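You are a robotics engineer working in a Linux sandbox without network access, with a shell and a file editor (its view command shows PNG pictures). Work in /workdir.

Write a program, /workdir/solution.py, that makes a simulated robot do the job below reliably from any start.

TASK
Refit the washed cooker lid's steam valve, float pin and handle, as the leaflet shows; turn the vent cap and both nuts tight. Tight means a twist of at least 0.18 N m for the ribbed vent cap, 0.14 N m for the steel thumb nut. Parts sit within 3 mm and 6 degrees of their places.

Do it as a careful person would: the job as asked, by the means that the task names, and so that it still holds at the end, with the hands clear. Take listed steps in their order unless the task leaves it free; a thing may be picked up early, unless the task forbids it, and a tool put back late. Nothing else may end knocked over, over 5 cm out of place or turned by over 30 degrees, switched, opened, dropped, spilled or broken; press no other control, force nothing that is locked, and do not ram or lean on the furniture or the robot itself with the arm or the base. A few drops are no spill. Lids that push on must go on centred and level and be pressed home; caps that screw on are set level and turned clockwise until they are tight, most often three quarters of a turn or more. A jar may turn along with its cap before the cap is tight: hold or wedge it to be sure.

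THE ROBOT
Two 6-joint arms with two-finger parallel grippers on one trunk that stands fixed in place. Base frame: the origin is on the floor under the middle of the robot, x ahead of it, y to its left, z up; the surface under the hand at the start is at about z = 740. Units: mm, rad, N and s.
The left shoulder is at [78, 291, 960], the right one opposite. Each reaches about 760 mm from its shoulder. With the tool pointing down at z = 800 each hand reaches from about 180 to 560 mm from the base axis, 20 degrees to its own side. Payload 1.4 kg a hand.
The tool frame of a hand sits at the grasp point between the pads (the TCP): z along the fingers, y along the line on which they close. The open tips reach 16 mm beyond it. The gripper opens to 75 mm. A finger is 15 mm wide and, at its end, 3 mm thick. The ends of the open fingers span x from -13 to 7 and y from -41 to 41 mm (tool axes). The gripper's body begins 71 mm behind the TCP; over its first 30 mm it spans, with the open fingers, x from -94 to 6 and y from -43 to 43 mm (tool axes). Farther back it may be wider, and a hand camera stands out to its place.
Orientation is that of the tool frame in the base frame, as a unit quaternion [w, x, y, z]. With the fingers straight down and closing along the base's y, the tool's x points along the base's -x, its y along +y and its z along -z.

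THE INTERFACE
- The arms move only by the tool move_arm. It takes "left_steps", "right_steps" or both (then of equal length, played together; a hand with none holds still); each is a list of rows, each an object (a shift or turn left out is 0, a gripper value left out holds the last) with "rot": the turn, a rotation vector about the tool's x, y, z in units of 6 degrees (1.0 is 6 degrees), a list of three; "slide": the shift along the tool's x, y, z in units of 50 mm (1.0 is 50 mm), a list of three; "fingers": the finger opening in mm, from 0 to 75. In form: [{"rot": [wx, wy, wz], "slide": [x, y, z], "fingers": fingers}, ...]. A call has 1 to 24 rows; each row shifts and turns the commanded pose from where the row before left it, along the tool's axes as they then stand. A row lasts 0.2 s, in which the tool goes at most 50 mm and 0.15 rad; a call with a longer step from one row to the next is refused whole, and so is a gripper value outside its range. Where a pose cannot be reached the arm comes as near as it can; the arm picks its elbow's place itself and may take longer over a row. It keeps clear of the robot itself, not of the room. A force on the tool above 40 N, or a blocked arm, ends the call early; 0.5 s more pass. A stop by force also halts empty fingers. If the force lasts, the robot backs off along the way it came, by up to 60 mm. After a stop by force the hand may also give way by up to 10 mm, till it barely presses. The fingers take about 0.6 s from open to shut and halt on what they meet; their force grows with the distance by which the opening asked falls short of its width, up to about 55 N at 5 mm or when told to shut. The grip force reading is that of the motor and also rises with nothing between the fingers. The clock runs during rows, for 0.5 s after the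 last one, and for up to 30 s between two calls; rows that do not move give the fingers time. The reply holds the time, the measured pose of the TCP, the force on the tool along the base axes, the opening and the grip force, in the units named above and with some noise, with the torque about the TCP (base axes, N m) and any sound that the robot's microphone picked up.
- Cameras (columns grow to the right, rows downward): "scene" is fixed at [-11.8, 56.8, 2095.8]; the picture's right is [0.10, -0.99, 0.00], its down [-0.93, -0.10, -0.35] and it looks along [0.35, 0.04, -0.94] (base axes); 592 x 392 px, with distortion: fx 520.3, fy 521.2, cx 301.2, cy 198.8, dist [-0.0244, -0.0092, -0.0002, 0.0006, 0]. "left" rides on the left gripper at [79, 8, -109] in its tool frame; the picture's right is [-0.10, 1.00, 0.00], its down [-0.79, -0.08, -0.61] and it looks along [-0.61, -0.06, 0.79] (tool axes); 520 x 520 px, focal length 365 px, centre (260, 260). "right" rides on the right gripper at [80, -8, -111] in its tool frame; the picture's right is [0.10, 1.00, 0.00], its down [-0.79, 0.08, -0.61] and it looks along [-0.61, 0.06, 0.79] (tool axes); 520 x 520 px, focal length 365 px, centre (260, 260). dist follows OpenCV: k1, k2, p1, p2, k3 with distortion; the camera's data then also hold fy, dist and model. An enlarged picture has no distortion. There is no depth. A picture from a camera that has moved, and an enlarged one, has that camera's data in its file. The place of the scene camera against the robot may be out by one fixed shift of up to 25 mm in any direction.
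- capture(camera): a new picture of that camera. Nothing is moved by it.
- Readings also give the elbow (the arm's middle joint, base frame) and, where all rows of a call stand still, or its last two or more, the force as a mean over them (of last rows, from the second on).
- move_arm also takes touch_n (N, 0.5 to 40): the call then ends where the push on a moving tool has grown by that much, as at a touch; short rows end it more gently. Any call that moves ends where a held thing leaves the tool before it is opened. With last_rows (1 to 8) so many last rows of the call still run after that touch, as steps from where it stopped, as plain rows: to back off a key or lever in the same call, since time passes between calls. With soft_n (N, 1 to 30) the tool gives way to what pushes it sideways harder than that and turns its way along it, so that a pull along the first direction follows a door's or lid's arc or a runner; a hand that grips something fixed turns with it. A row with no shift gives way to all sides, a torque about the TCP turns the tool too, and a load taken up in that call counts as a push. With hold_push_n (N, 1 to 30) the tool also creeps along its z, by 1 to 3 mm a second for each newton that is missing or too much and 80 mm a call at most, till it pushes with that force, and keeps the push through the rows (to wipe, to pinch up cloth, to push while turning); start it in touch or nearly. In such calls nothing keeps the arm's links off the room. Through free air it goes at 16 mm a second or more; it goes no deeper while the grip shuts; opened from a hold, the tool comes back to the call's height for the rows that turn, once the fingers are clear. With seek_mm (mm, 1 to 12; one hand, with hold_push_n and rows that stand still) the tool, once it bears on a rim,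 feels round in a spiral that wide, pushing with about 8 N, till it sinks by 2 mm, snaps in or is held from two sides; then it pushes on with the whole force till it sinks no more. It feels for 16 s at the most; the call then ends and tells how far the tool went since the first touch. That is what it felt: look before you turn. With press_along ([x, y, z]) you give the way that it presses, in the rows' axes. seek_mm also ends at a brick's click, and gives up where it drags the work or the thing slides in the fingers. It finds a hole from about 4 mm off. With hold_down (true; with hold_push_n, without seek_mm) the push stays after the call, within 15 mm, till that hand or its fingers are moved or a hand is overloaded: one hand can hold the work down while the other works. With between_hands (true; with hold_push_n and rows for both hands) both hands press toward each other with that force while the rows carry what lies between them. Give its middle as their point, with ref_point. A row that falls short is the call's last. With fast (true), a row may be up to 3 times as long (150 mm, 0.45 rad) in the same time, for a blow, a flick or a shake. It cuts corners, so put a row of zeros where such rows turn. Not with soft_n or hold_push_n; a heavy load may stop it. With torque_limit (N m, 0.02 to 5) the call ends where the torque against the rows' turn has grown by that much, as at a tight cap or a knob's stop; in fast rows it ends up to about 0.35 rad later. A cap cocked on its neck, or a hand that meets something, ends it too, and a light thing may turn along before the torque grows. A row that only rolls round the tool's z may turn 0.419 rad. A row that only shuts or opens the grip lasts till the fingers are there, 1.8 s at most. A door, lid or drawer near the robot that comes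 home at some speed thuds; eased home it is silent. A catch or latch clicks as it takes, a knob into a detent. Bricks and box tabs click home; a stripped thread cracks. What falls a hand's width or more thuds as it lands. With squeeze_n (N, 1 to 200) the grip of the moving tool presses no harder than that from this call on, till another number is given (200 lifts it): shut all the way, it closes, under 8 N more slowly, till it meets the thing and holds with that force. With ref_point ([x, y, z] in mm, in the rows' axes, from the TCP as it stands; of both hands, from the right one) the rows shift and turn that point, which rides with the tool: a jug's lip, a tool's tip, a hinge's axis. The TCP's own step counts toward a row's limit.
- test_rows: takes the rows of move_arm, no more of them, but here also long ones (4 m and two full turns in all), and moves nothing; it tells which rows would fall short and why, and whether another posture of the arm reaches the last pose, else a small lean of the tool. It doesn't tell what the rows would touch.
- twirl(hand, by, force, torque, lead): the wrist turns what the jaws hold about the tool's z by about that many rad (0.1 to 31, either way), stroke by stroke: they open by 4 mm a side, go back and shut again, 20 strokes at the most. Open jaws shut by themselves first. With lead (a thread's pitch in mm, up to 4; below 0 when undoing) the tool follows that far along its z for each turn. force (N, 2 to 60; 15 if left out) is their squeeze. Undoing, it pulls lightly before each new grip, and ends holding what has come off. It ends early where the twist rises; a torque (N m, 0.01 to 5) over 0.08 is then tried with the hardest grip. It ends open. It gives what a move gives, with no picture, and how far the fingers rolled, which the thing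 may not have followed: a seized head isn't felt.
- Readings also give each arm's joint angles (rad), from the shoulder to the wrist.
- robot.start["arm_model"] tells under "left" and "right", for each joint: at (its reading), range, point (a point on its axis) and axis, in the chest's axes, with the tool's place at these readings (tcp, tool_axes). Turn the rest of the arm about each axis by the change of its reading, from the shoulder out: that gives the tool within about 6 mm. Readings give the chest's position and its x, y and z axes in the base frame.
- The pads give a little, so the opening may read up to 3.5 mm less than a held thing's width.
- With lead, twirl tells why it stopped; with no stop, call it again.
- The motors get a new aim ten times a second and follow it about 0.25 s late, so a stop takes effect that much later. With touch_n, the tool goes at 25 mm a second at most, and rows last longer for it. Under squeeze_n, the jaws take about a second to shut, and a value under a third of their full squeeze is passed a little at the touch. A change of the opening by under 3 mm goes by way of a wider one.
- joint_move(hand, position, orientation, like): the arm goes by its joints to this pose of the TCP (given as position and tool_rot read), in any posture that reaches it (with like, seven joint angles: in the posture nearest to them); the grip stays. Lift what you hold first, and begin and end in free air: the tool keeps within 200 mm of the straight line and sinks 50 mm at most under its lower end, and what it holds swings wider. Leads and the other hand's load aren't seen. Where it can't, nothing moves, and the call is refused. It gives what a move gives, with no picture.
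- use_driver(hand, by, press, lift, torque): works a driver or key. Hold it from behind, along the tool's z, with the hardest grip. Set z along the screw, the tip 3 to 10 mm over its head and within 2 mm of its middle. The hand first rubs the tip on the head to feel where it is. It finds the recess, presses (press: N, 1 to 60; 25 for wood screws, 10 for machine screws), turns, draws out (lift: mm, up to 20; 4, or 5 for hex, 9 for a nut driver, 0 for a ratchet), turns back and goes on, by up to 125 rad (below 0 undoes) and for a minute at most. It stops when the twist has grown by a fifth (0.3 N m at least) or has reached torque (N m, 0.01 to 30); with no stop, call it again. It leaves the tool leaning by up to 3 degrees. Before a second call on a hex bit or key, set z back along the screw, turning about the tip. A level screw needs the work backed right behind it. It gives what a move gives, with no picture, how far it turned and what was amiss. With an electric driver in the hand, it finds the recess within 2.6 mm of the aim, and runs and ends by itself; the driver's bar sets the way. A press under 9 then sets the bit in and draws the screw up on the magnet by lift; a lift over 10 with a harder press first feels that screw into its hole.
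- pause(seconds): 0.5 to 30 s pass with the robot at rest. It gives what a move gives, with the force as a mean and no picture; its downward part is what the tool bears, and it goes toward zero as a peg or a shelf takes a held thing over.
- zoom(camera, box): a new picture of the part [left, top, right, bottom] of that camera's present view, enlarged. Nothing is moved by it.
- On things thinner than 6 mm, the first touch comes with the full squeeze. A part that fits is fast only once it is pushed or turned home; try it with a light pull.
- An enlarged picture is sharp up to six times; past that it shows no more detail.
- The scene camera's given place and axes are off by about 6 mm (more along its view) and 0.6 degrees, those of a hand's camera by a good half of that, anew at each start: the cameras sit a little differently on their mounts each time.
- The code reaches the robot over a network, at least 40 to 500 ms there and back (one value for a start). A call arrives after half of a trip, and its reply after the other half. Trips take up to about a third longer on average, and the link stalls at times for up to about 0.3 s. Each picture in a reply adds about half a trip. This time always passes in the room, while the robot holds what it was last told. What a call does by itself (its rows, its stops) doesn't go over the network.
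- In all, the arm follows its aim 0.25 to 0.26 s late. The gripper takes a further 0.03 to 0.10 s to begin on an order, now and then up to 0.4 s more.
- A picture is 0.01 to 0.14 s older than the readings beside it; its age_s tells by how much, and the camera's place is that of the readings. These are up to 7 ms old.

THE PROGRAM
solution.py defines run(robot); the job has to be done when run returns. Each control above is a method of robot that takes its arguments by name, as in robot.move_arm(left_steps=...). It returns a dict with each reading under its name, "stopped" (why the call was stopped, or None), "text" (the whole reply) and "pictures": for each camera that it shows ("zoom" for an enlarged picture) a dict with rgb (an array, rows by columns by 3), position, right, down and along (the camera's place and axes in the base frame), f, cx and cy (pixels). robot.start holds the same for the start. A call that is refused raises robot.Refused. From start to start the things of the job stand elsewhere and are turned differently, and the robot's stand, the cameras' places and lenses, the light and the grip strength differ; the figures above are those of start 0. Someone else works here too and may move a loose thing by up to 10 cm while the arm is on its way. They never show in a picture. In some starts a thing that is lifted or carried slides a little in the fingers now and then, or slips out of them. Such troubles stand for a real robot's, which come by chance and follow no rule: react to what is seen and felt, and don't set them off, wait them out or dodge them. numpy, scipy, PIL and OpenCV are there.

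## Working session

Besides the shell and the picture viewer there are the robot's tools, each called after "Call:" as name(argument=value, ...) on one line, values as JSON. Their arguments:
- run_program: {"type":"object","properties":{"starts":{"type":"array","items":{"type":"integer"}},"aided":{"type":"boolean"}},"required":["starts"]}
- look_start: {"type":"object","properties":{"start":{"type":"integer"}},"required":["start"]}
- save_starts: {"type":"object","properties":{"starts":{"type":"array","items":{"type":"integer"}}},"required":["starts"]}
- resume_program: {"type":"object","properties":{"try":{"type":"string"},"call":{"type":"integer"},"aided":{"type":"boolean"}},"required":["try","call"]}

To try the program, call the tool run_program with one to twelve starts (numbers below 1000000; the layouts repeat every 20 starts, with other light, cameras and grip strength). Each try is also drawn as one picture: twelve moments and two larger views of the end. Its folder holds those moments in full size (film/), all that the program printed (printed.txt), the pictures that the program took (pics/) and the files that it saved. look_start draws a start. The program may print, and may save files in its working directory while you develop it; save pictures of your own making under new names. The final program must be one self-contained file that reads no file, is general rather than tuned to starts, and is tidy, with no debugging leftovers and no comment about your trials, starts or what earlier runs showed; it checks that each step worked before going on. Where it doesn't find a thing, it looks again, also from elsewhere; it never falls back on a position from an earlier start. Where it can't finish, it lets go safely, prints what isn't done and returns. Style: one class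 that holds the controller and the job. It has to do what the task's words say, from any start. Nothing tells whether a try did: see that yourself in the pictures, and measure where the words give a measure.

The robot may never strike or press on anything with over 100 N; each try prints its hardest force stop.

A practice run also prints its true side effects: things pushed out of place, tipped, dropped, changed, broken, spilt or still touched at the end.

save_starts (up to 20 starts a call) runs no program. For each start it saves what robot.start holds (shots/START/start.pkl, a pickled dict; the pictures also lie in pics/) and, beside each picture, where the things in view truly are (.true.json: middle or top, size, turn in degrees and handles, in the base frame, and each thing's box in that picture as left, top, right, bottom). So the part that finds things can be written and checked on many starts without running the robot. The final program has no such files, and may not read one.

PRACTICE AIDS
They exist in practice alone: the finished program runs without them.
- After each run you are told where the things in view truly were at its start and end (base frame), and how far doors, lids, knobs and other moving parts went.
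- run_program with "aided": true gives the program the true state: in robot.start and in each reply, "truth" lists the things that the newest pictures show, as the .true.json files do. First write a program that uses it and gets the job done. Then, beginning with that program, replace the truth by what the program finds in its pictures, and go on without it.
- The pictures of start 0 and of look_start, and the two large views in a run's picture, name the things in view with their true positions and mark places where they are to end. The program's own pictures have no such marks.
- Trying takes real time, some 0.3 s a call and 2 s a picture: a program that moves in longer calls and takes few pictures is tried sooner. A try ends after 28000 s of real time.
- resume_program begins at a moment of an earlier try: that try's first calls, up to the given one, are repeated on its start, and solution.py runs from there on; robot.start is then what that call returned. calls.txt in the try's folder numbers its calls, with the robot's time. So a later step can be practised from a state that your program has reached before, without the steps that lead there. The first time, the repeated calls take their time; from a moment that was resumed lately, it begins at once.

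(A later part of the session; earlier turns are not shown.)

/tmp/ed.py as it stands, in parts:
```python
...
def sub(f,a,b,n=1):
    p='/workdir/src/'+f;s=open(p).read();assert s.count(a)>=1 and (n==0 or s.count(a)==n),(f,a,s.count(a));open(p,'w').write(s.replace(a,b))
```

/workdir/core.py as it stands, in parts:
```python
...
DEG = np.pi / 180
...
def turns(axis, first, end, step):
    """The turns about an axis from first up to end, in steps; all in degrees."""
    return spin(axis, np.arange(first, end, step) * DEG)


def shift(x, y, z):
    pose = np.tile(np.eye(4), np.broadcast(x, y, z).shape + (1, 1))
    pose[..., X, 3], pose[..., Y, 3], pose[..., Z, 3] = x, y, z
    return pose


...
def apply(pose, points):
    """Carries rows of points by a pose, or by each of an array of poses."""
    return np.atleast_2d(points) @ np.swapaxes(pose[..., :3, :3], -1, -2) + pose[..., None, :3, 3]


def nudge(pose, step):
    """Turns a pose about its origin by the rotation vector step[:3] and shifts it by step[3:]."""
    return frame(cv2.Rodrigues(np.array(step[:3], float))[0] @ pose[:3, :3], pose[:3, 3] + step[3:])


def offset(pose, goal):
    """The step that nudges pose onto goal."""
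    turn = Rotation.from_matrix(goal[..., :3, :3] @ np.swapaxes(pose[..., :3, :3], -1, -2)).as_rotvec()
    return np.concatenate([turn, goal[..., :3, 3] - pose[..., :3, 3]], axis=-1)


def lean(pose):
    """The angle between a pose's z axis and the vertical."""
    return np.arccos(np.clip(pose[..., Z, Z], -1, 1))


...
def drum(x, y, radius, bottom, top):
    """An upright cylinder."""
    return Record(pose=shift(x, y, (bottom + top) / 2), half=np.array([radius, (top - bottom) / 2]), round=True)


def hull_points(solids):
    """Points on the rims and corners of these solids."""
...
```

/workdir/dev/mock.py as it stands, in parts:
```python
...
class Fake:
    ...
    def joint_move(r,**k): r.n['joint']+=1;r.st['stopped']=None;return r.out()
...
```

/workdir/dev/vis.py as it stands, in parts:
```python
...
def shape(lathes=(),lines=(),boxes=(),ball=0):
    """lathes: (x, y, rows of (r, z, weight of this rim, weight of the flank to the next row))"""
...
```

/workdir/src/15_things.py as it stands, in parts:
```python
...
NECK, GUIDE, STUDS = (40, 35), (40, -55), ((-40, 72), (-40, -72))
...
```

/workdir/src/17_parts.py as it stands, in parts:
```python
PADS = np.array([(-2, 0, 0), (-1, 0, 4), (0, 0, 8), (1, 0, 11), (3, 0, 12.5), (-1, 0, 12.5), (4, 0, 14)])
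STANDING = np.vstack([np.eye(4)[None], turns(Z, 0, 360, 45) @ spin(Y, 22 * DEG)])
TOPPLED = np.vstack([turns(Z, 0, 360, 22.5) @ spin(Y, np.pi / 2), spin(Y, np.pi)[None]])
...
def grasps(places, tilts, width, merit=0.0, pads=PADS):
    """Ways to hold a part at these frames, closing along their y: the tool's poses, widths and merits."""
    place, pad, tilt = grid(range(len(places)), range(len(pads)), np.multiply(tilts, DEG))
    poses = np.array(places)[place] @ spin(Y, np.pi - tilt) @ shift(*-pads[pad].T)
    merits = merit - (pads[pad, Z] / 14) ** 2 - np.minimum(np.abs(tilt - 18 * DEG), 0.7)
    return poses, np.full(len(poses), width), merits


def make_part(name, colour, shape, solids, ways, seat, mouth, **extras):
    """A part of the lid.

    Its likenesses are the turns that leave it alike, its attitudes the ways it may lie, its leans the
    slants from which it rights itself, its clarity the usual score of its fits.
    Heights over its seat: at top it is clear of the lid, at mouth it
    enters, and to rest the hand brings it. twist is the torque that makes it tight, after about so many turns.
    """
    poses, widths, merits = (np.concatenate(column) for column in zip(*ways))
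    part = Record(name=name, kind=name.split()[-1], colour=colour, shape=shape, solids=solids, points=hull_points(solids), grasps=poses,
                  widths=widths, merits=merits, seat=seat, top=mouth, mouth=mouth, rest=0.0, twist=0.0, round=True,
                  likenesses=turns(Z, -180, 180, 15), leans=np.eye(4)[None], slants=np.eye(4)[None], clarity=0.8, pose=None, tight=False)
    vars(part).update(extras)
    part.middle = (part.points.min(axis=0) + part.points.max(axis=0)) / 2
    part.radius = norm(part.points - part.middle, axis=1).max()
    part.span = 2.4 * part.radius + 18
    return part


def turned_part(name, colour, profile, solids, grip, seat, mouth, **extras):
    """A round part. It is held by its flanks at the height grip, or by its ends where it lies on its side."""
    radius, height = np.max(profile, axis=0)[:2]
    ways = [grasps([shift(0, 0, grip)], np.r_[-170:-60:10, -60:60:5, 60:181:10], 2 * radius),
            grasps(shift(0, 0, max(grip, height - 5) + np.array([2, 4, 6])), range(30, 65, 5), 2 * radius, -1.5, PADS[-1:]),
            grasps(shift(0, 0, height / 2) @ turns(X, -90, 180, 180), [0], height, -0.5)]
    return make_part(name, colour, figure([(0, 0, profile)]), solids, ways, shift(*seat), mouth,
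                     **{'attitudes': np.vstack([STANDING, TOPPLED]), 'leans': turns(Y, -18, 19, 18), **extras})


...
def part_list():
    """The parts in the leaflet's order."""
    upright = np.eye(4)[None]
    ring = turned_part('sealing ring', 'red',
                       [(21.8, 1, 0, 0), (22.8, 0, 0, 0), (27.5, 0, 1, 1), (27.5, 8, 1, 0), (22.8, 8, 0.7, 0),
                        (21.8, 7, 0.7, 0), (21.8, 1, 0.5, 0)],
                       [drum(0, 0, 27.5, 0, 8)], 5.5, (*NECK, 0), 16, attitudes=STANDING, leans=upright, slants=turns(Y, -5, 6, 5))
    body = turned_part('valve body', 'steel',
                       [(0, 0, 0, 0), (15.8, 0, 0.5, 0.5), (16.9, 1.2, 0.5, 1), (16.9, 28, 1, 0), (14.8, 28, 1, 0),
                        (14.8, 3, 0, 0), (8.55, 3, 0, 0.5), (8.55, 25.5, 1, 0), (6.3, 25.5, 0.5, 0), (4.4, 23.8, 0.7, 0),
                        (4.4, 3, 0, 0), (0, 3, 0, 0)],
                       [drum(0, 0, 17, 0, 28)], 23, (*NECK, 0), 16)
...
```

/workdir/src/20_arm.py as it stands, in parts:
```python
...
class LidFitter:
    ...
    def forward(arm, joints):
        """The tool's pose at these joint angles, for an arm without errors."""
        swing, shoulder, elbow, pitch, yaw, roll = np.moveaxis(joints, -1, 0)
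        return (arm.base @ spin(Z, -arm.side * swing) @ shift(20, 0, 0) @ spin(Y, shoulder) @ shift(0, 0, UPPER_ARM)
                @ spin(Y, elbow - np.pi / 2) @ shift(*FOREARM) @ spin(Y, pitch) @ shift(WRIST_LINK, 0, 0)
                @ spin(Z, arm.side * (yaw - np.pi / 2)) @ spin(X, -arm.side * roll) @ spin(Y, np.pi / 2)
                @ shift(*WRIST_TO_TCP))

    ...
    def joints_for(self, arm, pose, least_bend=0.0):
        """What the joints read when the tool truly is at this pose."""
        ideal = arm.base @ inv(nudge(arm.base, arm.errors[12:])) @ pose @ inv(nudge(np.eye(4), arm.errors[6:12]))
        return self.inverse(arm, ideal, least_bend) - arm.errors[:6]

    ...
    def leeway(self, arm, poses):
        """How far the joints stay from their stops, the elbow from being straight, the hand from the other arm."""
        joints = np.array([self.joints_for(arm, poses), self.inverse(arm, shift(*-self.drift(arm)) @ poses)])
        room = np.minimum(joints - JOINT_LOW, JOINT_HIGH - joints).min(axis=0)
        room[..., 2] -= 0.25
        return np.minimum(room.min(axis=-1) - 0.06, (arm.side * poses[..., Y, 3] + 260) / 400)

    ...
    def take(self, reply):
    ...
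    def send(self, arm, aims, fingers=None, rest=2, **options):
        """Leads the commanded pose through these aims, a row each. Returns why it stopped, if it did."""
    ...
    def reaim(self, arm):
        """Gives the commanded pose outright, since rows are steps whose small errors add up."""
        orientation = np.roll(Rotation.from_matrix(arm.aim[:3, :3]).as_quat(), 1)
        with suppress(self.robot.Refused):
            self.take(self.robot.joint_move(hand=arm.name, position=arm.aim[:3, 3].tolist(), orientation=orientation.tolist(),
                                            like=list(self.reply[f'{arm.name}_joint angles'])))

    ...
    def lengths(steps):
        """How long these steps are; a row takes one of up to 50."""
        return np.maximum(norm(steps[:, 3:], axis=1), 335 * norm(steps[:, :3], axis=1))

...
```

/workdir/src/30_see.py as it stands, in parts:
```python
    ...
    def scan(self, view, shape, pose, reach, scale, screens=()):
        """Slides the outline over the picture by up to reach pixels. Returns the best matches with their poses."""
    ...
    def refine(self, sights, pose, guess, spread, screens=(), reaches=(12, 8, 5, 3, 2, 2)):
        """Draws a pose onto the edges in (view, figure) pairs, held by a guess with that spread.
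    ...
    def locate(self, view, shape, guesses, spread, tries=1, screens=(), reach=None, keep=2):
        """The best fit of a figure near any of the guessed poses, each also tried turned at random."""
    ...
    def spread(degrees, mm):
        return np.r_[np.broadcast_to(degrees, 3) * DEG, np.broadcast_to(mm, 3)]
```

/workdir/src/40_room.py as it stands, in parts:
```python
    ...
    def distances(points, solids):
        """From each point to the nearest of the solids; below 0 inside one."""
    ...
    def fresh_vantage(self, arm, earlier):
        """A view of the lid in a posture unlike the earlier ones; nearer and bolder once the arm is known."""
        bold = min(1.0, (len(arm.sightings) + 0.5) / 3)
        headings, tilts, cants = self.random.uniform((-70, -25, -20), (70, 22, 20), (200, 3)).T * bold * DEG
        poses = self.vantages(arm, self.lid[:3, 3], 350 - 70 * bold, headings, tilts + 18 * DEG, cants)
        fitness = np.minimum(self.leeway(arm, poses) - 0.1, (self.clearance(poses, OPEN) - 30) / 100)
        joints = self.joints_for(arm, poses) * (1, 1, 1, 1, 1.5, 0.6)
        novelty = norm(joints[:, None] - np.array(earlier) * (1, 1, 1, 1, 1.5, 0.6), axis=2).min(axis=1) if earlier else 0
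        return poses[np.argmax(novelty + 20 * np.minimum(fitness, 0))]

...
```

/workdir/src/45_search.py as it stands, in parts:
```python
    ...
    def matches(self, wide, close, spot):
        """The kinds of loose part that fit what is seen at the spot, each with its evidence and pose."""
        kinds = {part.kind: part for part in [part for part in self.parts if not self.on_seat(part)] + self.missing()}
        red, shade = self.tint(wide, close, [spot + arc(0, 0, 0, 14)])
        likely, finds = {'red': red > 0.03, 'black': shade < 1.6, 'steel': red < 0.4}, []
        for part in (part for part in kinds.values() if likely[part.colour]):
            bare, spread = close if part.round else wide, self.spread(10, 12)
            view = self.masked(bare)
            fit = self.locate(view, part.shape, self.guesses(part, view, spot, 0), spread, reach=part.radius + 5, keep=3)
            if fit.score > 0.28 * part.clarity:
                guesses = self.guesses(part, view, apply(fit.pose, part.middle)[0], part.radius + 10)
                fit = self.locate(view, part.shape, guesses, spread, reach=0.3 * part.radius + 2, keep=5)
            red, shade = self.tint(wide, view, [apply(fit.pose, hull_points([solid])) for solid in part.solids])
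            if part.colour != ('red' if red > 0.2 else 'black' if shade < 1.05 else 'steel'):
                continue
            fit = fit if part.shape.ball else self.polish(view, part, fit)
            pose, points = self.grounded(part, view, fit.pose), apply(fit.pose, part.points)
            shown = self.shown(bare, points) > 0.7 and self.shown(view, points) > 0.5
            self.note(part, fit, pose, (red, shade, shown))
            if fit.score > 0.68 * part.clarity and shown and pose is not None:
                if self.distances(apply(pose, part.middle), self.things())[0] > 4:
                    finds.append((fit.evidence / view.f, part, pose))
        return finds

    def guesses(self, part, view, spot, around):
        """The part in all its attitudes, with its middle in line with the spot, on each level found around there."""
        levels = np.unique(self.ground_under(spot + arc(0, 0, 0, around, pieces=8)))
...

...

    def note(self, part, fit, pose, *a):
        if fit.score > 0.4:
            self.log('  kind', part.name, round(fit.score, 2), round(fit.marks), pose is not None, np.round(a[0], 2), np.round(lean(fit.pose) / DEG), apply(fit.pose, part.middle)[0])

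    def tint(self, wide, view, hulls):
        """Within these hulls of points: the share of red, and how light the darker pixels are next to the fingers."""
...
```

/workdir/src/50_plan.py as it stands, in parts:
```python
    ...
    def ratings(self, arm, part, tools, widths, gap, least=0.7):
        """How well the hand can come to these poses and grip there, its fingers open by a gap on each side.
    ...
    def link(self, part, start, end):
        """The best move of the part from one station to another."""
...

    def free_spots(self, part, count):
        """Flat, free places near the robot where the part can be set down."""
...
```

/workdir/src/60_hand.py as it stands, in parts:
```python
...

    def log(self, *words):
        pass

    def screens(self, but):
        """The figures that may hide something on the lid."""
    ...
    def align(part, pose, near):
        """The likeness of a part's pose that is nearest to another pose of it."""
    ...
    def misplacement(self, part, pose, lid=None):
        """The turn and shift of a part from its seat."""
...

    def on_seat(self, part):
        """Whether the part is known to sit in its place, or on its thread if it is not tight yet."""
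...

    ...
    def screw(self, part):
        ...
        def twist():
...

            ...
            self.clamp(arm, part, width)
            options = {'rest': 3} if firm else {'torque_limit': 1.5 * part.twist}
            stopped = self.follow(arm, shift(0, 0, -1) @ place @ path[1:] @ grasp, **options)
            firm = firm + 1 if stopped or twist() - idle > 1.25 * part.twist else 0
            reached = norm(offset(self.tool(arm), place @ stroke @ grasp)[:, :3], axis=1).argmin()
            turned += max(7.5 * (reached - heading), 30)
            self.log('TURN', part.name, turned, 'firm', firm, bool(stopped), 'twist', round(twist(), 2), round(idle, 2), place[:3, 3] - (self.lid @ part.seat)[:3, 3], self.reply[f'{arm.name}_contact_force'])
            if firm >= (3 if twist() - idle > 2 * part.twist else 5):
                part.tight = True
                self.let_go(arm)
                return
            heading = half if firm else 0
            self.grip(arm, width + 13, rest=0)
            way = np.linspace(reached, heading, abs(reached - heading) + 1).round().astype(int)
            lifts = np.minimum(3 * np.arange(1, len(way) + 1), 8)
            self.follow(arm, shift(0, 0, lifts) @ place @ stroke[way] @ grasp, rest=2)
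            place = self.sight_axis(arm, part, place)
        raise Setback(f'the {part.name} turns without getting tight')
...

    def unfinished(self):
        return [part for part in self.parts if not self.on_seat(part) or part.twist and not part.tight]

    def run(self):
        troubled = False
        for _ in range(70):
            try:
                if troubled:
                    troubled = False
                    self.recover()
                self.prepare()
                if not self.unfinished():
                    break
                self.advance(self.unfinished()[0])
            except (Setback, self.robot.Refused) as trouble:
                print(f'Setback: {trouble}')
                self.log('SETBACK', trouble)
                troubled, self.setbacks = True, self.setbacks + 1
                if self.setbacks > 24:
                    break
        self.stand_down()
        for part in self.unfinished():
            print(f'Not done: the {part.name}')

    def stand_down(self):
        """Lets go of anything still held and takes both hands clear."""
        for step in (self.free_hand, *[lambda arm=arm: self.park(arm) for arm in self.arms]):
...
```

```bash
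cd /workdir; awk 'length>120 && !/self\.log\(/ {print FILENAME":"FNR": "length": "$0}' src/*.py; python3 -c "import pyflakes" ; python3 -c "import pycodestyle"
```

```text
src/15_things.py:41: 122:     neck = [(17.4, 0, 0, 0), (20.85, 0, 1, 1), (20.85, 8, 0, 0), (21.15, 9, 0, 1), (21.15, 15, 0, 0), (19.75, 16, 0.5, 0),
src/17_parts.py:44: 136:     part = Record(name=name, kind=name.split()[-1], colour=colour, shape=shape, solids=solids, points=hull_points(solids), grasps=poses,
src/17_parts.py:46: 137:                   likenesses=turns(Z, -180, 180, 15), leans=np.eye(4)[None], slants=np.eye(4)[None], clarity=0.8, pose=None, tight=False)
src/17_parts.py:58: 124:             grasps(shift(0, 0, max(grip, height - 5) + np.array([2, 4, 6])), range(30, 65, 5), 2 * radius, -1.5, PADS[-1:]),
src/17_parts.py:85: 131:                        [drum(0, 0, 27.5, 0, 8)], 5.5, (*NECK, 0), 16, attitudes=STANDING, leans=upright, slants=turns(Y, -5, 6, 5))
src/17_parts.py:88: 121:                         (14.8, 3, 0, 0), (8.55, 3, 0, 0.5), (8.55, 25.5, 1, 0), (6.3, 25.5, 0.5, 0), (4.4, 23.8, 0.7, 0),
src/20_arm.py:15: 122:                             errors=np.zeros(18), eye_error=np.eye(4), sightings=[], sag=np.zeros(6), held=None, hold=None,
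src/20_arm.py:132: 126:             self.take(self.robot.joint_move(hand=arm.name, position=arm.aim[:3, 3].tolist(), orientation=orientation.tolist(),
src/20_arm.py:186: 121:         counts = np.maximum(self.lengths(offset(ends[:-1], ends[1:])) / 45, np.abs(np.diff(aims[:, 2])) / (0.15 * bends))
src/20_arm.py:188: 123:         rows = [self.forward(arm, np.linspace(one, other, count)[1:]) for one, other, count in zip(aims, aims[1:], counts)]
src/30_see.py:226: 132:                 found += [(*match, guess) for match in self.scan(view, shape, nudge(guess, step), min(pixels, 260), scale, screens)]
src/30_see.py:228: 132:         fits = [self.refine([(view, shape)], pose, guess, spread, screens) for _, pose, guess in found[:20 if shape.ball else keep]]
src/40_room.py:16: 122:         work = [leaflet, drum(*NECK, 21.5, 0, 16), drum(*GUIDE, 9.5, 0, 13)] + [drum(*place, 3, 0, 18) for place in STUDS]
src/40_room.py:47: 122:         return np.concatenate([(self.distances(apply(poses[k:k + 150], points[:, :3]), solids) - points[:, 3]).min(axis=1)
src/40_room.py:138: 122:         novelty = norm(joints[:, None] - np.array(earlier) * (1, 1, 1, 1, 1.5, 0.6), axis=2).min(axis=1) if earlier else 0
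src/45_search.py:49: 125:         return (across < 0.55) & (down > -0.57) & (down < np.where(across < 0.13, 0.03, -0.2)) & (seen[..., Z] < 400) & steep
src/45_search.py:107: 121:             fit = self.locate(view, part.shape, self.guesses(part, view, spot, 0), spread, reach=part.radius + 5, keep=3)
src/50_plan.py:86: 126:         stops = [(attitude, spot) for spot in self.free_spots(part, 3 if len(attitudes) < 7 else 2) for attitude in attitudes]
src/50_plan.py:90: 125:         between = np.array([[self.link(part, departure, arrival).value for arrival in arrivals] for departure in departures])
src/60_hand.py:73: 121:             wider = self.locate(inner, part.shape, [arm.hold], self.spread((3, 15, 3), (6, 1.5, 6)), 30, screens, keep=4)
src/60_hand.py:170: 125:                 height = (apply(seen, part.points) - apply(self.align(part, lid @ part.seat, seen), part.points))[:, Z].max()
src/60_hand.py:227: 122:             able = np.isfinite(self.ratings(arm, part, tools, part.widths[:, None], 6)) & (self.leeway(arm, tools) > 0.03)
src/60_hand.py:318: 123:             attitudes = [pose for pose in part.attitudes[::1 if part.round else 5] if not 10 * DEG < lean(pose) < 45 * DEG]
Traceback (most recent call last):
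  File "<string>", line 1, in <module>
    import pyflakes
ModuleNotFoundError: No module named 'pyflakes'
Traceback (most recent call last):
  File "<string>", line 1, in <module>
    import pycodestyle
ModuleNotFoundError: No module named 'pycodestyle'
```

```bash
cd /tmp; cat > /tmp/e2.py <<'EOF'
from ed import sub
sub('15_things.py',"""(21.15, 15, 0, 0), (19.75, 16, 0.5, 0),
            (18.4""","""(21.15, 15, 0, 0),
            (19.75, 16, 0.5, 0), (18.4""")
sub('17_parts.py','''    Its likenesses are the turns that leave it alike, its attitudes the ways it may lie, its leans the
    slants from which it rights itself, its clarity the usual score of its fits.
    Heights over its seat: at top it is clear of the lid, at mouth it
    enters, and to rest the hand brings it. twist is the torque that makes it tight, after about so many turns.
''','''    Its likenesses are the turns that leave it alike, its attitudes the ways it may lie, and its clarity the score
    of a good fit. It rights itself from its leans on the ground and from its slants on its seat.
    Heights over its seat: at top it is clear of the lid, at mouth it enters, and to rest the hand brings it.
    twist is the torque that makes it tight, after about so many turns.
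''')
sub('17_parts.py',"""    part = Record(name=name, kind=name.split()[-1], colour=colour, shape=shape, solids=solids, points=hull_points(solids), grasps=poses,
                  widths=widths, merits=merits, seat=seat, top=mouth, mouth=mouth, rest=0.0, twist=0.0, round=True,
                  likenesses=turns(Z, -180, 180, 15), leans=np.eye(4)[None], slants=np.eye(4)[None], clarity=0.8, pose=None, tight=False)
""","""    part = Record(name=name, kind=name.split()[-1], colour=colour, shape=shape, clarity=0.8, round=True,
                  solids=solids, points=hull_points(solids), grasps=poses, widths=widths, merits=merits,
                  likenesses=turns(Z, -180, 180, 15), leans=UPRIGHT, slants=UPRIGHT,
                  seat=seat, top=mouth, mouth=mouth, rest=0.0, twist=0.0, pose=None, tight=False)
""")
sub('17_parts.py',"STANDING = np.vstack([np.eye(4)[None], ","UPRIGHT = np.eye(4)[None]\nSTANDING = np.vstack([UPRIGHT, ")
sub('17_parts.py',"    upright = np.eye(4)[None]\n","")
sub('17_parts.py',"upright","UPRIGHT",0)
sub('17_parts.py',"""    ways = [grasps([shift(0, 0, grip)], np.r_[-170:-60:10, -60:60:5, 60:181:10], 2 * radius),
            grasps(shift(0, 0, max(grip, height - 5) + np.array([2, 4, 6])), range(30, 65, 5), 2 * radius, -1.5, PADS[-1:]),
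""","""    brims = max(grip, height - 5) + np.array([2, 4, 6])
    ways = [grasps([shift(0, 0, grip)], np.r_[-170:-60:10, -60:60:5, 60:181:10], 2 * radius),
            grasps(shift(0, 0, brims), range(30, 65, 5), 2 * radius, -1.5, PADS[-1:]),
""")
sub('17_parts.py',"""5.5, (*NECK, 0), 16, attitudes=STANDING, leans""","""5.5, (*NECK, 0), 16,
                       attitudes=STANDING, leans""")
sub('17_parts.py',"""(6.3, 25.5, 0.5, 0), (4.4, 23.8, 0.7, 0),
                        (4.4, 3""","""(6.3, 25.5, 0.5, 0),
                        (4.4, 23.8, 0.7, 0), (4.4, 3""")
sub('20_arm.py',"""sightings=[], sag=np.zeros(6), held=None, hold=None,
                            joints=np.zeros(6), missed=[], calibrated=False)""","""sightings=[], calibrated=False,
                            joints=np.zeros(6), sag=np.zeros(6), missed=[], held=None, hold=None)""")
sub('20_arm.py',"""        orientation = np.roll(Rotation.from_matrix(arm.aim[:3, :3]).as_quat(), 1)
        with suppress(self.robot.Refused):
            self.take(self.robot.joint_move(hand=arm.name, position=arm.aim[:3, 3].tolist(), orientation=orientation.tolist(),
""","""        orientation = np.roll(Rotation.from_matrix(arm.aim[:3, :3]).as_quat(), 1).tolist()
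        with suppress(self.robot.Refused):
            self.take(self.robot.joint_move(hand=arm.name, position=arm.aim[:3, 3].tolist(), orientation=orientation,
""")
sub('20_arm.py',"""        counts = np.maximum(self.lengths(offset(ends[:-1], ends[1:])) / 45, np.abs(np.diff(aims[:, 2])) / (0.15 * bends))
        counts = counts.astype(int) + 2
        rows = [self.forward(arm, np.linspace(one, other, count)[1:]) for one, other, count in zip(aims, aims[1:], counts)]
        stopped = self.send(arm, np.vstack(rows), fingers, rest, **options)
""","""        for_tool, for_elbow = self.lengths(offset(ends[:-1], ends[1:])) / 45, np.diff(aims[:, 2]) / (0.15 * bends)
        counts = np.maximum(for_tool, np.abs(for_elbow)).astype(int) + 2
        rows = np.vstack([np.linspace(one, other, count)[1:] for one, other, count in zip(aims, aims[1:], counts)])
        stopped = self.send(arm, self.forward(arm, rows), fingers, rest, **options)
""")
sub('30_see.py',"""                found += [(*match, guess) for match in self.scan(view, shape, nudge(guess, step), min(pixels, 260), scale, screens)]
        found.sort(key=lambda match: -match[0])
        fits = [self.refine([(view, shape)], pose, guess, spread, screens) for _, pose, guess in found[:20 if shape.ball else keep]]
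""","""                matches = self.scan(view, shape, nudge(guess, step), min(pixels, 260), scale, screens)
                found += [(*match, guess) for match in matches]
        best = sorted(found, key=lambda match: -match[0])[:20 if shape.ball else keep]
        fits = [self.refine([(view, shape)], pose, guess, spread, screens) for _, pose, guess in best]
""")
sub('40_room.py',"""drum(*GUIDE, 9.5, 0, 13)] + [drum(*place, 3, 0, 18) for place in STUDS]
""","""drum(*GUIDE, 9.5, 0, 13)] + [drum(*at, 3, 0, 18) for at in STUDS]
""")
sub('40_room.py',"""        return np.concatenate([(self.distances(apply(poses[k:k + 150], points[:, :3]), solids) - points[:, 3]).min(axis=1)
                               for k in range(0, len(poses), 150)])
""","""        batches = [self.distances(apply(poses[k:k + 150], points[:, :3]), solids) for k in range(0, len(poses), 150)]
        return (np.vstack(batches) - points[:, 3]).min(axis=1)
""")
sub('40_room.py',"""        joints = self.joints_for(arm, poses) * (1, 1, 1, 1, 1.5, 0.6)
        novelty = norm(joints[:, None] - np.array(earlier) * (1, 1, 1, 1, 1.5, 0.6), axis=2).min(axis=1) if earlier else 0
""","""        weights = np.array([1, 1, 1, 1, 1.5, 0.6])
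        novelty = cdist(self.joints_for(arm, poses) * weights, earlier * weights).min(axis=1) if earlier else 0
""")
sub('45_search.py',"""        return (across < 0.55) & (down > -0.57) & (down < np.where(across < 0.13, 0.03, -0.2)) & (seen[..., Z] < 400) & steep
""","""        framed = (across < 0.55) & (down > -0.57) & (down < np.where(across < 0.13, 0.03, -0.2))
        return framed & steep & (seen[..., Z] < 400)
""")
sub('45_search.py',"""            fit = self.locate(view, part.shape, self.guesses(part, view, spot, 0), spread, reach=part.radius + 5, keep=3)
""","""            guesses = self.guesses(part, view, spot, 0)
            fit = self.locate(view, part.shape, guesses, spread, reach=part.radius + 5, keep=3)
""")
sub('50_plan.py',"""        stops = [(attitude, spot) for spot in self.free_spots(part, 3 if len(attitudes) < 7 else 2) for attitude in attitudes]
""","""        spots = self.free_spots(part, 3 if len(attitudes) < 7 else 2)
        stops = [(attitude, spot) for spot in spots for attitude in attitudes]
""")
sub('50_plan.py',"""        between = np.array([[self.link(part, departure, arrival).value for arrival in arrivals] for departure in departures])
""","""        between = np.array([[self.link(part, departure, arrival).value for arrival in arrivals]
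                            for departure in departures])
""")
sub('60_hand.py',"""            wider = self.locate(inner, part.shape, [arm.hold], self.spread((3, 15, 3), (6, 1.5, 6)), 30, screens, keep=4)
""","""            spread = self.spread((3, 15, 3), (6, 1.5, 6))
            wider = self.locate(inner, part.shape, [arm.hold], spread, 30, screens, keep=4)
""")
sub('60_hand.py',"""                height = (apply(seen, part.points) - apply(self.align(part, lid @ part.seat, seen), part.points))[:, Z].max()
""","""                seated = self.align(part, lid @ part.seat, seen)
                height = (apply(seen, part.points) - apply(seated, part.points))[:, Z].max()
""")
sub('60_hand.py',"""            able = np.isfinite(self.ratings(arm, part, tools, part.widths[:, None], 6)) & (self.leeway(arm, tools) > 0.03)
""","""            ratings = self.ratings(arm, part, tools, part.widths[:, None], 6)
            able = np.isfinite(ratings) & (self.leeway(arm, tools) > 0.03)
""")
sub('60_hand.py',"""            attitudes = [pose for pose in part.attitudes[::1 if part.round else 5] if not 10 * DEG < lean(pose) < 45 * DEG]
""","""            attitudes = part.attitudes[::1 if part.round else 5]
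            attitudes = attitudes[(lean(attitudes) < 10 * DEG) | (lean(attitudes) > 45 * DEG)]
""")
# report
sub('60_hand.py',"""                part.tight = True
""","""                print(f'The {part.name} stands firm against {twist() - idle:.2f} N m')
                part.tight = True
""")
sub('60_hand.py',"""    def unfinished(self):
        return [part for part in self.parts if not self.on_seat(part) or part.twist and not part.tight]
""","""    def finished(self, part):
        return self.on_seat(part) and (part.tight or not part.twist)

    def unfinished(self):
        return [part for part in self.parts if not self.finished(part)]
""")
sub('60_hand.py',"""        for part in self.unfinished():
            print(f'Not done: the {part.name}')
""","""        self.report()
""")
sub('60_hand.py',"""            except (Setback, self.robot.Refused) as trouble:
                print(f'Setback: {trouble}')
""" + "\0" if 0 else """                step()
            except (Setback, self.robot.Refused) as trouble:
                print(f'Setback: {trouble}')
""","""                step()
            except (Setback, self.robot.Refused) as trouble:
                print(f'Setback: {trouble}')

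    def report(self):
        for part in self.parts:
            if self.finished(part):
                miss = self.misplacement(part, part.pose)
                print(f'Done: the {part.name}, {norm(miss[3:]):.1f} mm and {norm(miss[:3]) / DEG:.1f} degrees off')
            else:
                print(f'Not done: the {part.name}')
""")
sub('60_hand.py',"""    def log(self, *words):
        pass

""","")
sub('45_search.py',"""    def note(self, part, fit, pose, *a):
        if fit.score > 0.4:
            self.log('  kind', part.name, round(fit.score, 2), round(fit.marks), pose is not None, np.round(a[0], 2), np.round(lean(fit.pose) / DEG), apply(fit.pose, part.middle)[0])

""","")
sub('45_search.py',"""            self.note(part, fit, pose, (red, shade, shown))
""","""            self.log('  kind', part.name, round(fit.score, 2), round(fit.marks), pose is not None, np.round((red, shade, shown), 2), np.round(lean(fit.pose) / DEG), apply(fit.pose, part.middle)[0]) if fit.score > 0.4 else 0
""")
EOF
python3 e2.py; cd /workdir; tail -c 200 src/60_hand.py | cat -A | tail -5; cat -A src/90_tail.py; for f in src/*.py; do echo $f; head -2 $f | cut -c1-60; tail -1 $f | cut -c1-60; done
```

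```text
t, part.pose)$
                print(f'Done: the {part.name}, {norm(miss[3:]):.1f} mm and {norm(miss[:3]) / DEG:.1f} degrees off')$
            else:$
                print(f'Not done: the {part.name}')$
$
def run(robot):$
    LidFitter(robot).run()$
src/10_head.py
"""Refits the steam valve, the float pin and the handle of a


src/15_things.py
# The robot.
SIDE = {'left': 1, 'right': -1}

src/17_parts.py
PADS = np.array([(-2, 0, 0), (-1, 0, 4), (0, 0, 8), (1, 0, 1
UPRIGHT = np.eye(4)[None]

src/20_arm.py
class Setback(Exception):
    """A step did not go as planned."""

src/30_see.py
    # Pictures, and fitting figures to their edges.


src/40_room.py
    # The room, as solids to keep clear of.


src/45_search.py
    # Finding the parts.


src/50_plan.py
    # Planning: which hand takes a part how, and whether it 


src/60_hand.py
    # Picking up and putting down.

                print(f'Not done: the {part.name}')
src/90_tail.py

def run(robot):
    LidFitter(robot).run()
```

```bash
cd /workdir; printf '\n\ndef run(robot):\n    LidFitter(robot).run()\n' > src/90_tail.py
cat > build.sh <<'EOF'
#!/bin/bash
# build.sh: solution.py is the clean program (log lines stripped). build.sh TAIL: core with log lines plus a dev tail.
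cd /workdir; cat src/[0-9]*.py > logged.py; grep -v '^ *self\.log(' logged.py > clean.py
sed 's/^    """The controller and the job."""$/&\n\n    def log(self, *words):\n        pass/' logged.py > core.py
if [ -n "$1" ]; then cat core.py "$1" > solution.py; else cp clean.py solution.py; fi
python3 -c "import solution, core, clean" && wc -l clean.py
EOF
./build.sh; awk 'length>120 {print FNR": "length": "$0}' solution.py; grep -n "log(\|note(" solution.py
cat > /tmp/lint.py <<'EOF'
import ast,sys,builtins,re
src=open('/workdir/solution.py').read();t=ast.parse(src)
names=[n.id for n in ast.walk(t) if isinstance(n,ast.Name) and isinstance(n.ctx,ast.Load)]
attrs=[n.attr for n in ast.walk(t) if isinstance(n,ast.Attribute)]
for f in ast.walk(t):
    if isinstance(f,ast.FunctionDef):
        st={n.id for n in ast.walk(f) if isinstance(n,ast.Name) and isinstance(n.ctx,ast.Store)}|{a.arg for a in f.args.args}
        ld={n.id for n in ast.walk(f) if isinstance(n,ast.Name) and isinstance(n.ctx,ast.Load)}
        if st-ld-{'_'}: print('unused in',f.name,st-ld-{'_'})
        if f.name not in names+attrs: print('unused def',f.name)
for n in t.body:
    if isinstance(n,ast.Assign):
        for m in ast.walk(n):
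            if isinstance(m,ast.Name) and isinstance(m.ctx,ast.Store) and m.id not in names: print('unused const',m.id)
print(len(re.findall(r'\n\n\n\n',src)),'triple blanks;',len(re.findall(r' +\n',src)),'trailing')
EOF
python3 /tmp/lint.py; cat dev/mock.py | head -40; cat dev/sum.py
```

```text
1545 clean.py
649:            image = np.log(view.rgb[:size * scale, :size * scale].astype(np.float32) + 25)
1395:            values = np.where(runs > 4, 1.5 * np.log(runs + 0.1) + part.merits[:, None], -np.inf)
unused def __init__
0 triple blanks; 0 trailing
# mock.py RUN_startN [fail rate]: the job's logic on an ideal robot, from the parts as found
import sys,glob,pickle,time,collections;sys.path.insert(0,'/workdir/dev');sys.path.insert(0,'/workdir')
from core import *
import core
np.set_printoptions(precision=2,suppress=True,linewidth=200)
class Fake:
    class Refused(Exception): pass
    def __init__(r):
        r.start=pickle.load(open('/workdir/shots/0/start.pkl','rb'));r.st=dict(r.start,stopped=None);r.n=collections.Counter();r.rows=0;r.T={};r.low=[];r.width=0
    def out(r):
        for h,T in r.T.items(): r.st[h+'_position']=T[:3,3].tolist();r.st[h+'_tool_rot']=np.roll(Rotation.from_matrix(T[:3,:3]).as_quat(),1).tolist()
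        return dict(r.st)
    def move_arm(r,left_steps=None,right_steps=None,**k):
        h='left' if left_steps else 'right';r.n['move']+=1;r.st['stopped']=None;s=r.s;arm=next(a for a in s.arms if a.name==h)
        rows=left_steps or right_steps;r.rows+=len(rows);assert len(rows)<=24
        for w in rows:
            a,b=np.array(w['rot'])*6*DEG,np.array(w['slide'])*50
            assert norm(a)<=.15 and norm(b)<=50,(a,b)
            r.T[h]=r.T[h]@nudge(np.eye(4),np.r_[a,b])
            if 'fingers' in w: r.st[h+'_opening']=w['fingers'] or r.width-1
            P=s.true_pose(arm,s.inverse(arm,r.T[h]));c=s.clearance(P[None],r.st[h+'_opening'],s.cur)[0]
            if c<-1: r.low.append((s.cur.name,round(float(c),1)))
        r.st[h+'_moment']=[0,0,0]
        if 'torque_limit' in k:
            s.cur.done=getattr(s.cur,'done',0)+len(rows)*7.5
            if s.cur.done>s.cur.turns*360: r.st['stopped']='torque grew'
        elif r.st[h+'_opening']<r.width and getattr(s.cur,'done',0)>getattr(s.cur,'turns',9)*360: r.st[h+'_moment']=[0,0,.5]
        return r.out()
    def pause(r,**k): r.n['pause']+=1;r.st['stopped']=None;return r.out()
    def joint_move(r,**k): r.n['joint']+=1;r.st['stopped']=None;return r.out()
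    def pic(r,c): r.n['pic']+=1;a=next(a for a in r.s.arms if a.name==c);return dict(r.start['pictures'][c],position=(a.read@a.mount)[:3,3])
    def capture(r,camera): return dict(pictures={camera:r.pic(camera)})
    def zoom(r,camera,box): return dict(pictures={'zoom':r.pic(camera)})
class M(LidFitter):
    def log(s,*a):
        if a[0] in SHOW: print(*a)
    def locate(s,view,shape,guesses,*a,**k):
        g=min(guesses,key=lambda g:g[2,3]);return Record(pose=g,score=.8 if s.random.random()>RATE else .1,marks=100,evidence=1)
    def refine(s,sights,pose,*a,**k): return Record(pose=pose,score=.8,marks=100)
    def clamp(s,arm,part,width): s.robot.width=width;super().clamp(arm,part,width)
# sum.py RUN: per start the last inspection of body and ball, the final twists, setbacks
import sys,glob,re
for d in sorted(glob.glob(f'/workdir/runs/{sys.argv[1]}_start*')):
    L=open(d+'/log.txt').read().split('\n');o=[]
    for n in ('valve body','valve ball'):
        l=[x for x in L if f'INSPECT {n}' in x]
        if l: v=[float(a) for a in re.findall(r'-?\d+\.?\d*',l[-1].split(n)[1])];o.append(f'{n[6:]} s{v[0]} dz{v[7]:.1f}')
    for n in ('vent cap','left nut','right nut'):
        l=[x for x in L if f'TURN {n}' in x]
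        if l: m=re.search(r'(\d+\.?\d*) firm (\d).*twist (\S+) (\S+)',l[-1]);o.append(f'{n[:5]} n{len(l)} {float(m[1]):.0f}d f{m[2]} tw{float(m[3])-float(m[4]):.2f}')
    print(d.split('start')[1],' | '.join(o),[x for x in L if 'END' in x][-1:], 'sounds',sum('heard' in x or 'thud' in x for x in L))
```

```bash
cd /workdir; OMP_NUM_THREADS=1 timeout 400 python3 dev/mock.py 031_start49 2>&1 | tail -20; ./build.sh dev/t_f.py
```

```text
PLAN vent cap left -0.28 final 51.6 7
STROKE left 135.0 tilt 25 [ 8.99  0.   23.56]
The vent cap stands firm against 0.50 N m
PLAN float pin left -1.22 final 15.8 7
PLAN handle right -1.23 final 18.5 7
PLAN left nut right -1.31 final 21.72 7
STROKE left 210.0 tilt 15 [ 3.72  0.   21.14]
The left nut stands firm against 0.50 N m
PLAN right nut right -0.67 final 21.72 7
STROKE right 187.5 tilt 15 [ 3.72  0.   21.14]
The right nut stands firm against 0.50 N m
Done: the sealing ring, 0.0 mm and 0.0 degrees off
Done: the valve body, 0.0 mm and 0.0 degrees off
Done: the valve ball, 0.0 mm and 0.0 degrees off
Done: the vent cap, 0.0 mm and 0.0 degrees off
Done: the float pin, 0.0 mm and 0.0 degrees off
Done: the handle, 0.0 mm and 0.0 degrees off
Done: the left nut, 0.0 mm and 0.0 degrees off
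Done: the right nut, 0.0 mm and 0.0 degrees off
{'move': 450, 'joint': 124, 'pause': 35, 'pic': 141} 2905 rows; cpu 20 low {'sealing ring': -19.3, 'valve body': -3.7, 'valve ball': -1.0, 'float pin': -5.8, 'handle': -10.1, 'left nut': -3.4}
1545 clean.py
```

```bash
cd /workdir; sed -n 40,80p dev/mock.py; sed -i 's/if c<-1: r.low.append((s.cur.name,round(float(c),1)))/if c<-1: r.low.append((s.cur.name,round(float(c),1)));c<-4 and print("  low",s.cur.name,round(float(c),1),P[:3,3].round(),apply(P,(85,0,-117))[0].round(),r.st[h+"_opening"])/' dev/mock.py; OMP_NUM_THREADS=1 timeout 400 python3 dev/mock.py 031_start49 2>&1 | grep -E "low|PLAN" | head -70
```

```text
    def clamp(s,arm,part,width): s.robot.width=width;super().clamp(arm,part,width)
    def advance(s,part): s.cur=part;s.was=part.pose;super().advance(part)
    def set_down(s,arm,poses,costs):
        p=arm.held;s.was=poses[len(p.leans)//2] if len(poses)==len(p.leans)*len(p.likenesses) else poses[0];super().set_down(arm,poses,costs)
    def search(s):
        for p in s.missing(): p.pose=s.was
SHOW=sys.argv[3].split(',') if len(sys.argv)>3 else ('PLAN','STROKE');RATE=float(sys.argv[2]) if len(sys.argv)>2 else 0
for d in sorted(glob.glob(f'/workdir/runs/{sys.argv[1]}')):
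    st=next(st for st in (pickle.load(open(f,'rb')) for f in glob.glob(d+'/state_*.pkl')) if st['tag'] in('found','sealing ring'))
    if any(q['pose'] is None for q in st['parts']): print(d,'incomplete');continue
    r=Fake();s=r.s=M(r);s.lid=st['lid'];s.worker=s.arms[0];t0=time.process_time()
    for a,b in zip(s.arms,st['arms']): a.errors=b.errors;a.eye_error=b.eye_error;a.calibrated=True;r.T[a.name]=a.read
    for p,q in zip(s.parts,st['parts']): p.pose=q['pose']
    print('==',d[-12:]);s.run();print(dict(r.n),r.rows,'rows; cpu',round(time.process_time()-t0),'low',{k:min(c for n,c in r.low if n==k) for k,_ in r.low})
PLAN sealing ring left -1.1 final 55.0 7
  low sealing ring -19.3 [554. 104. 795.] [452. 165. 876.] 64.0009171365058
  low sealing ring -19.3 [554. 104. 795.] [452. 165. 876.] 64.0009171365058
  low sealing ring -19.3 [554. 104. 795.] [452. 165. 876.] 64.0009171365058
  low sealing ring -11.2 [555. 104. 803.] [452. 165. 884.] 64.0009171365058
  low sealing ring -5.7 [555. 104. 809.] [451. 165. 890.] 64.0009171365058
PLAN valve body left -0.86 final 33.8 7
PLAN valve ball left -1.36 final 16 7
PLAN vent cap left -0.28 final 51.6 7
PLAN float pin left -1.22 final 15.8 7
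  low float pin -5.8 [552.  14. 809.] [438.  79. 867.] 24.80000905762272
  low float pin -5.8 [552.  14. 809.] [438.  79. 867.] 24.80000905762272
  low float pin -5.8 [552.  14. 809.] [438.  79. 867.] 24.80000905762272
PLAN handle right -1.23 final 18.5 7
  low handle -10.1 [475.  63. 808.] [453. -56. 887.] 28.679876517375305
  low handle -10.1 [475.  63. 808.] [453. -56. 887.] 28.679876517375305
  low handle -10.1 [475.  63. 808.] [453. -56. 887.] 28.679876517375305
  low handle -4.3 [470.  64. 814.] [449. -56. 893.] 28.679876517375305
PLAN left nut right -1.31 final 21.72 7
PLAN right nut right -0.67 final 21.72 7
{'move': 450, 'joint': 124, 'pause': 35, 'pic': 141} 2905 rows; cpu 20 low {'sealing ring': -19.3, 'valve body': -3.7, 'valve ball': -1.0, 'float pin': -5.8, 'handle': -10.1, 'left nut': -3.4}
```

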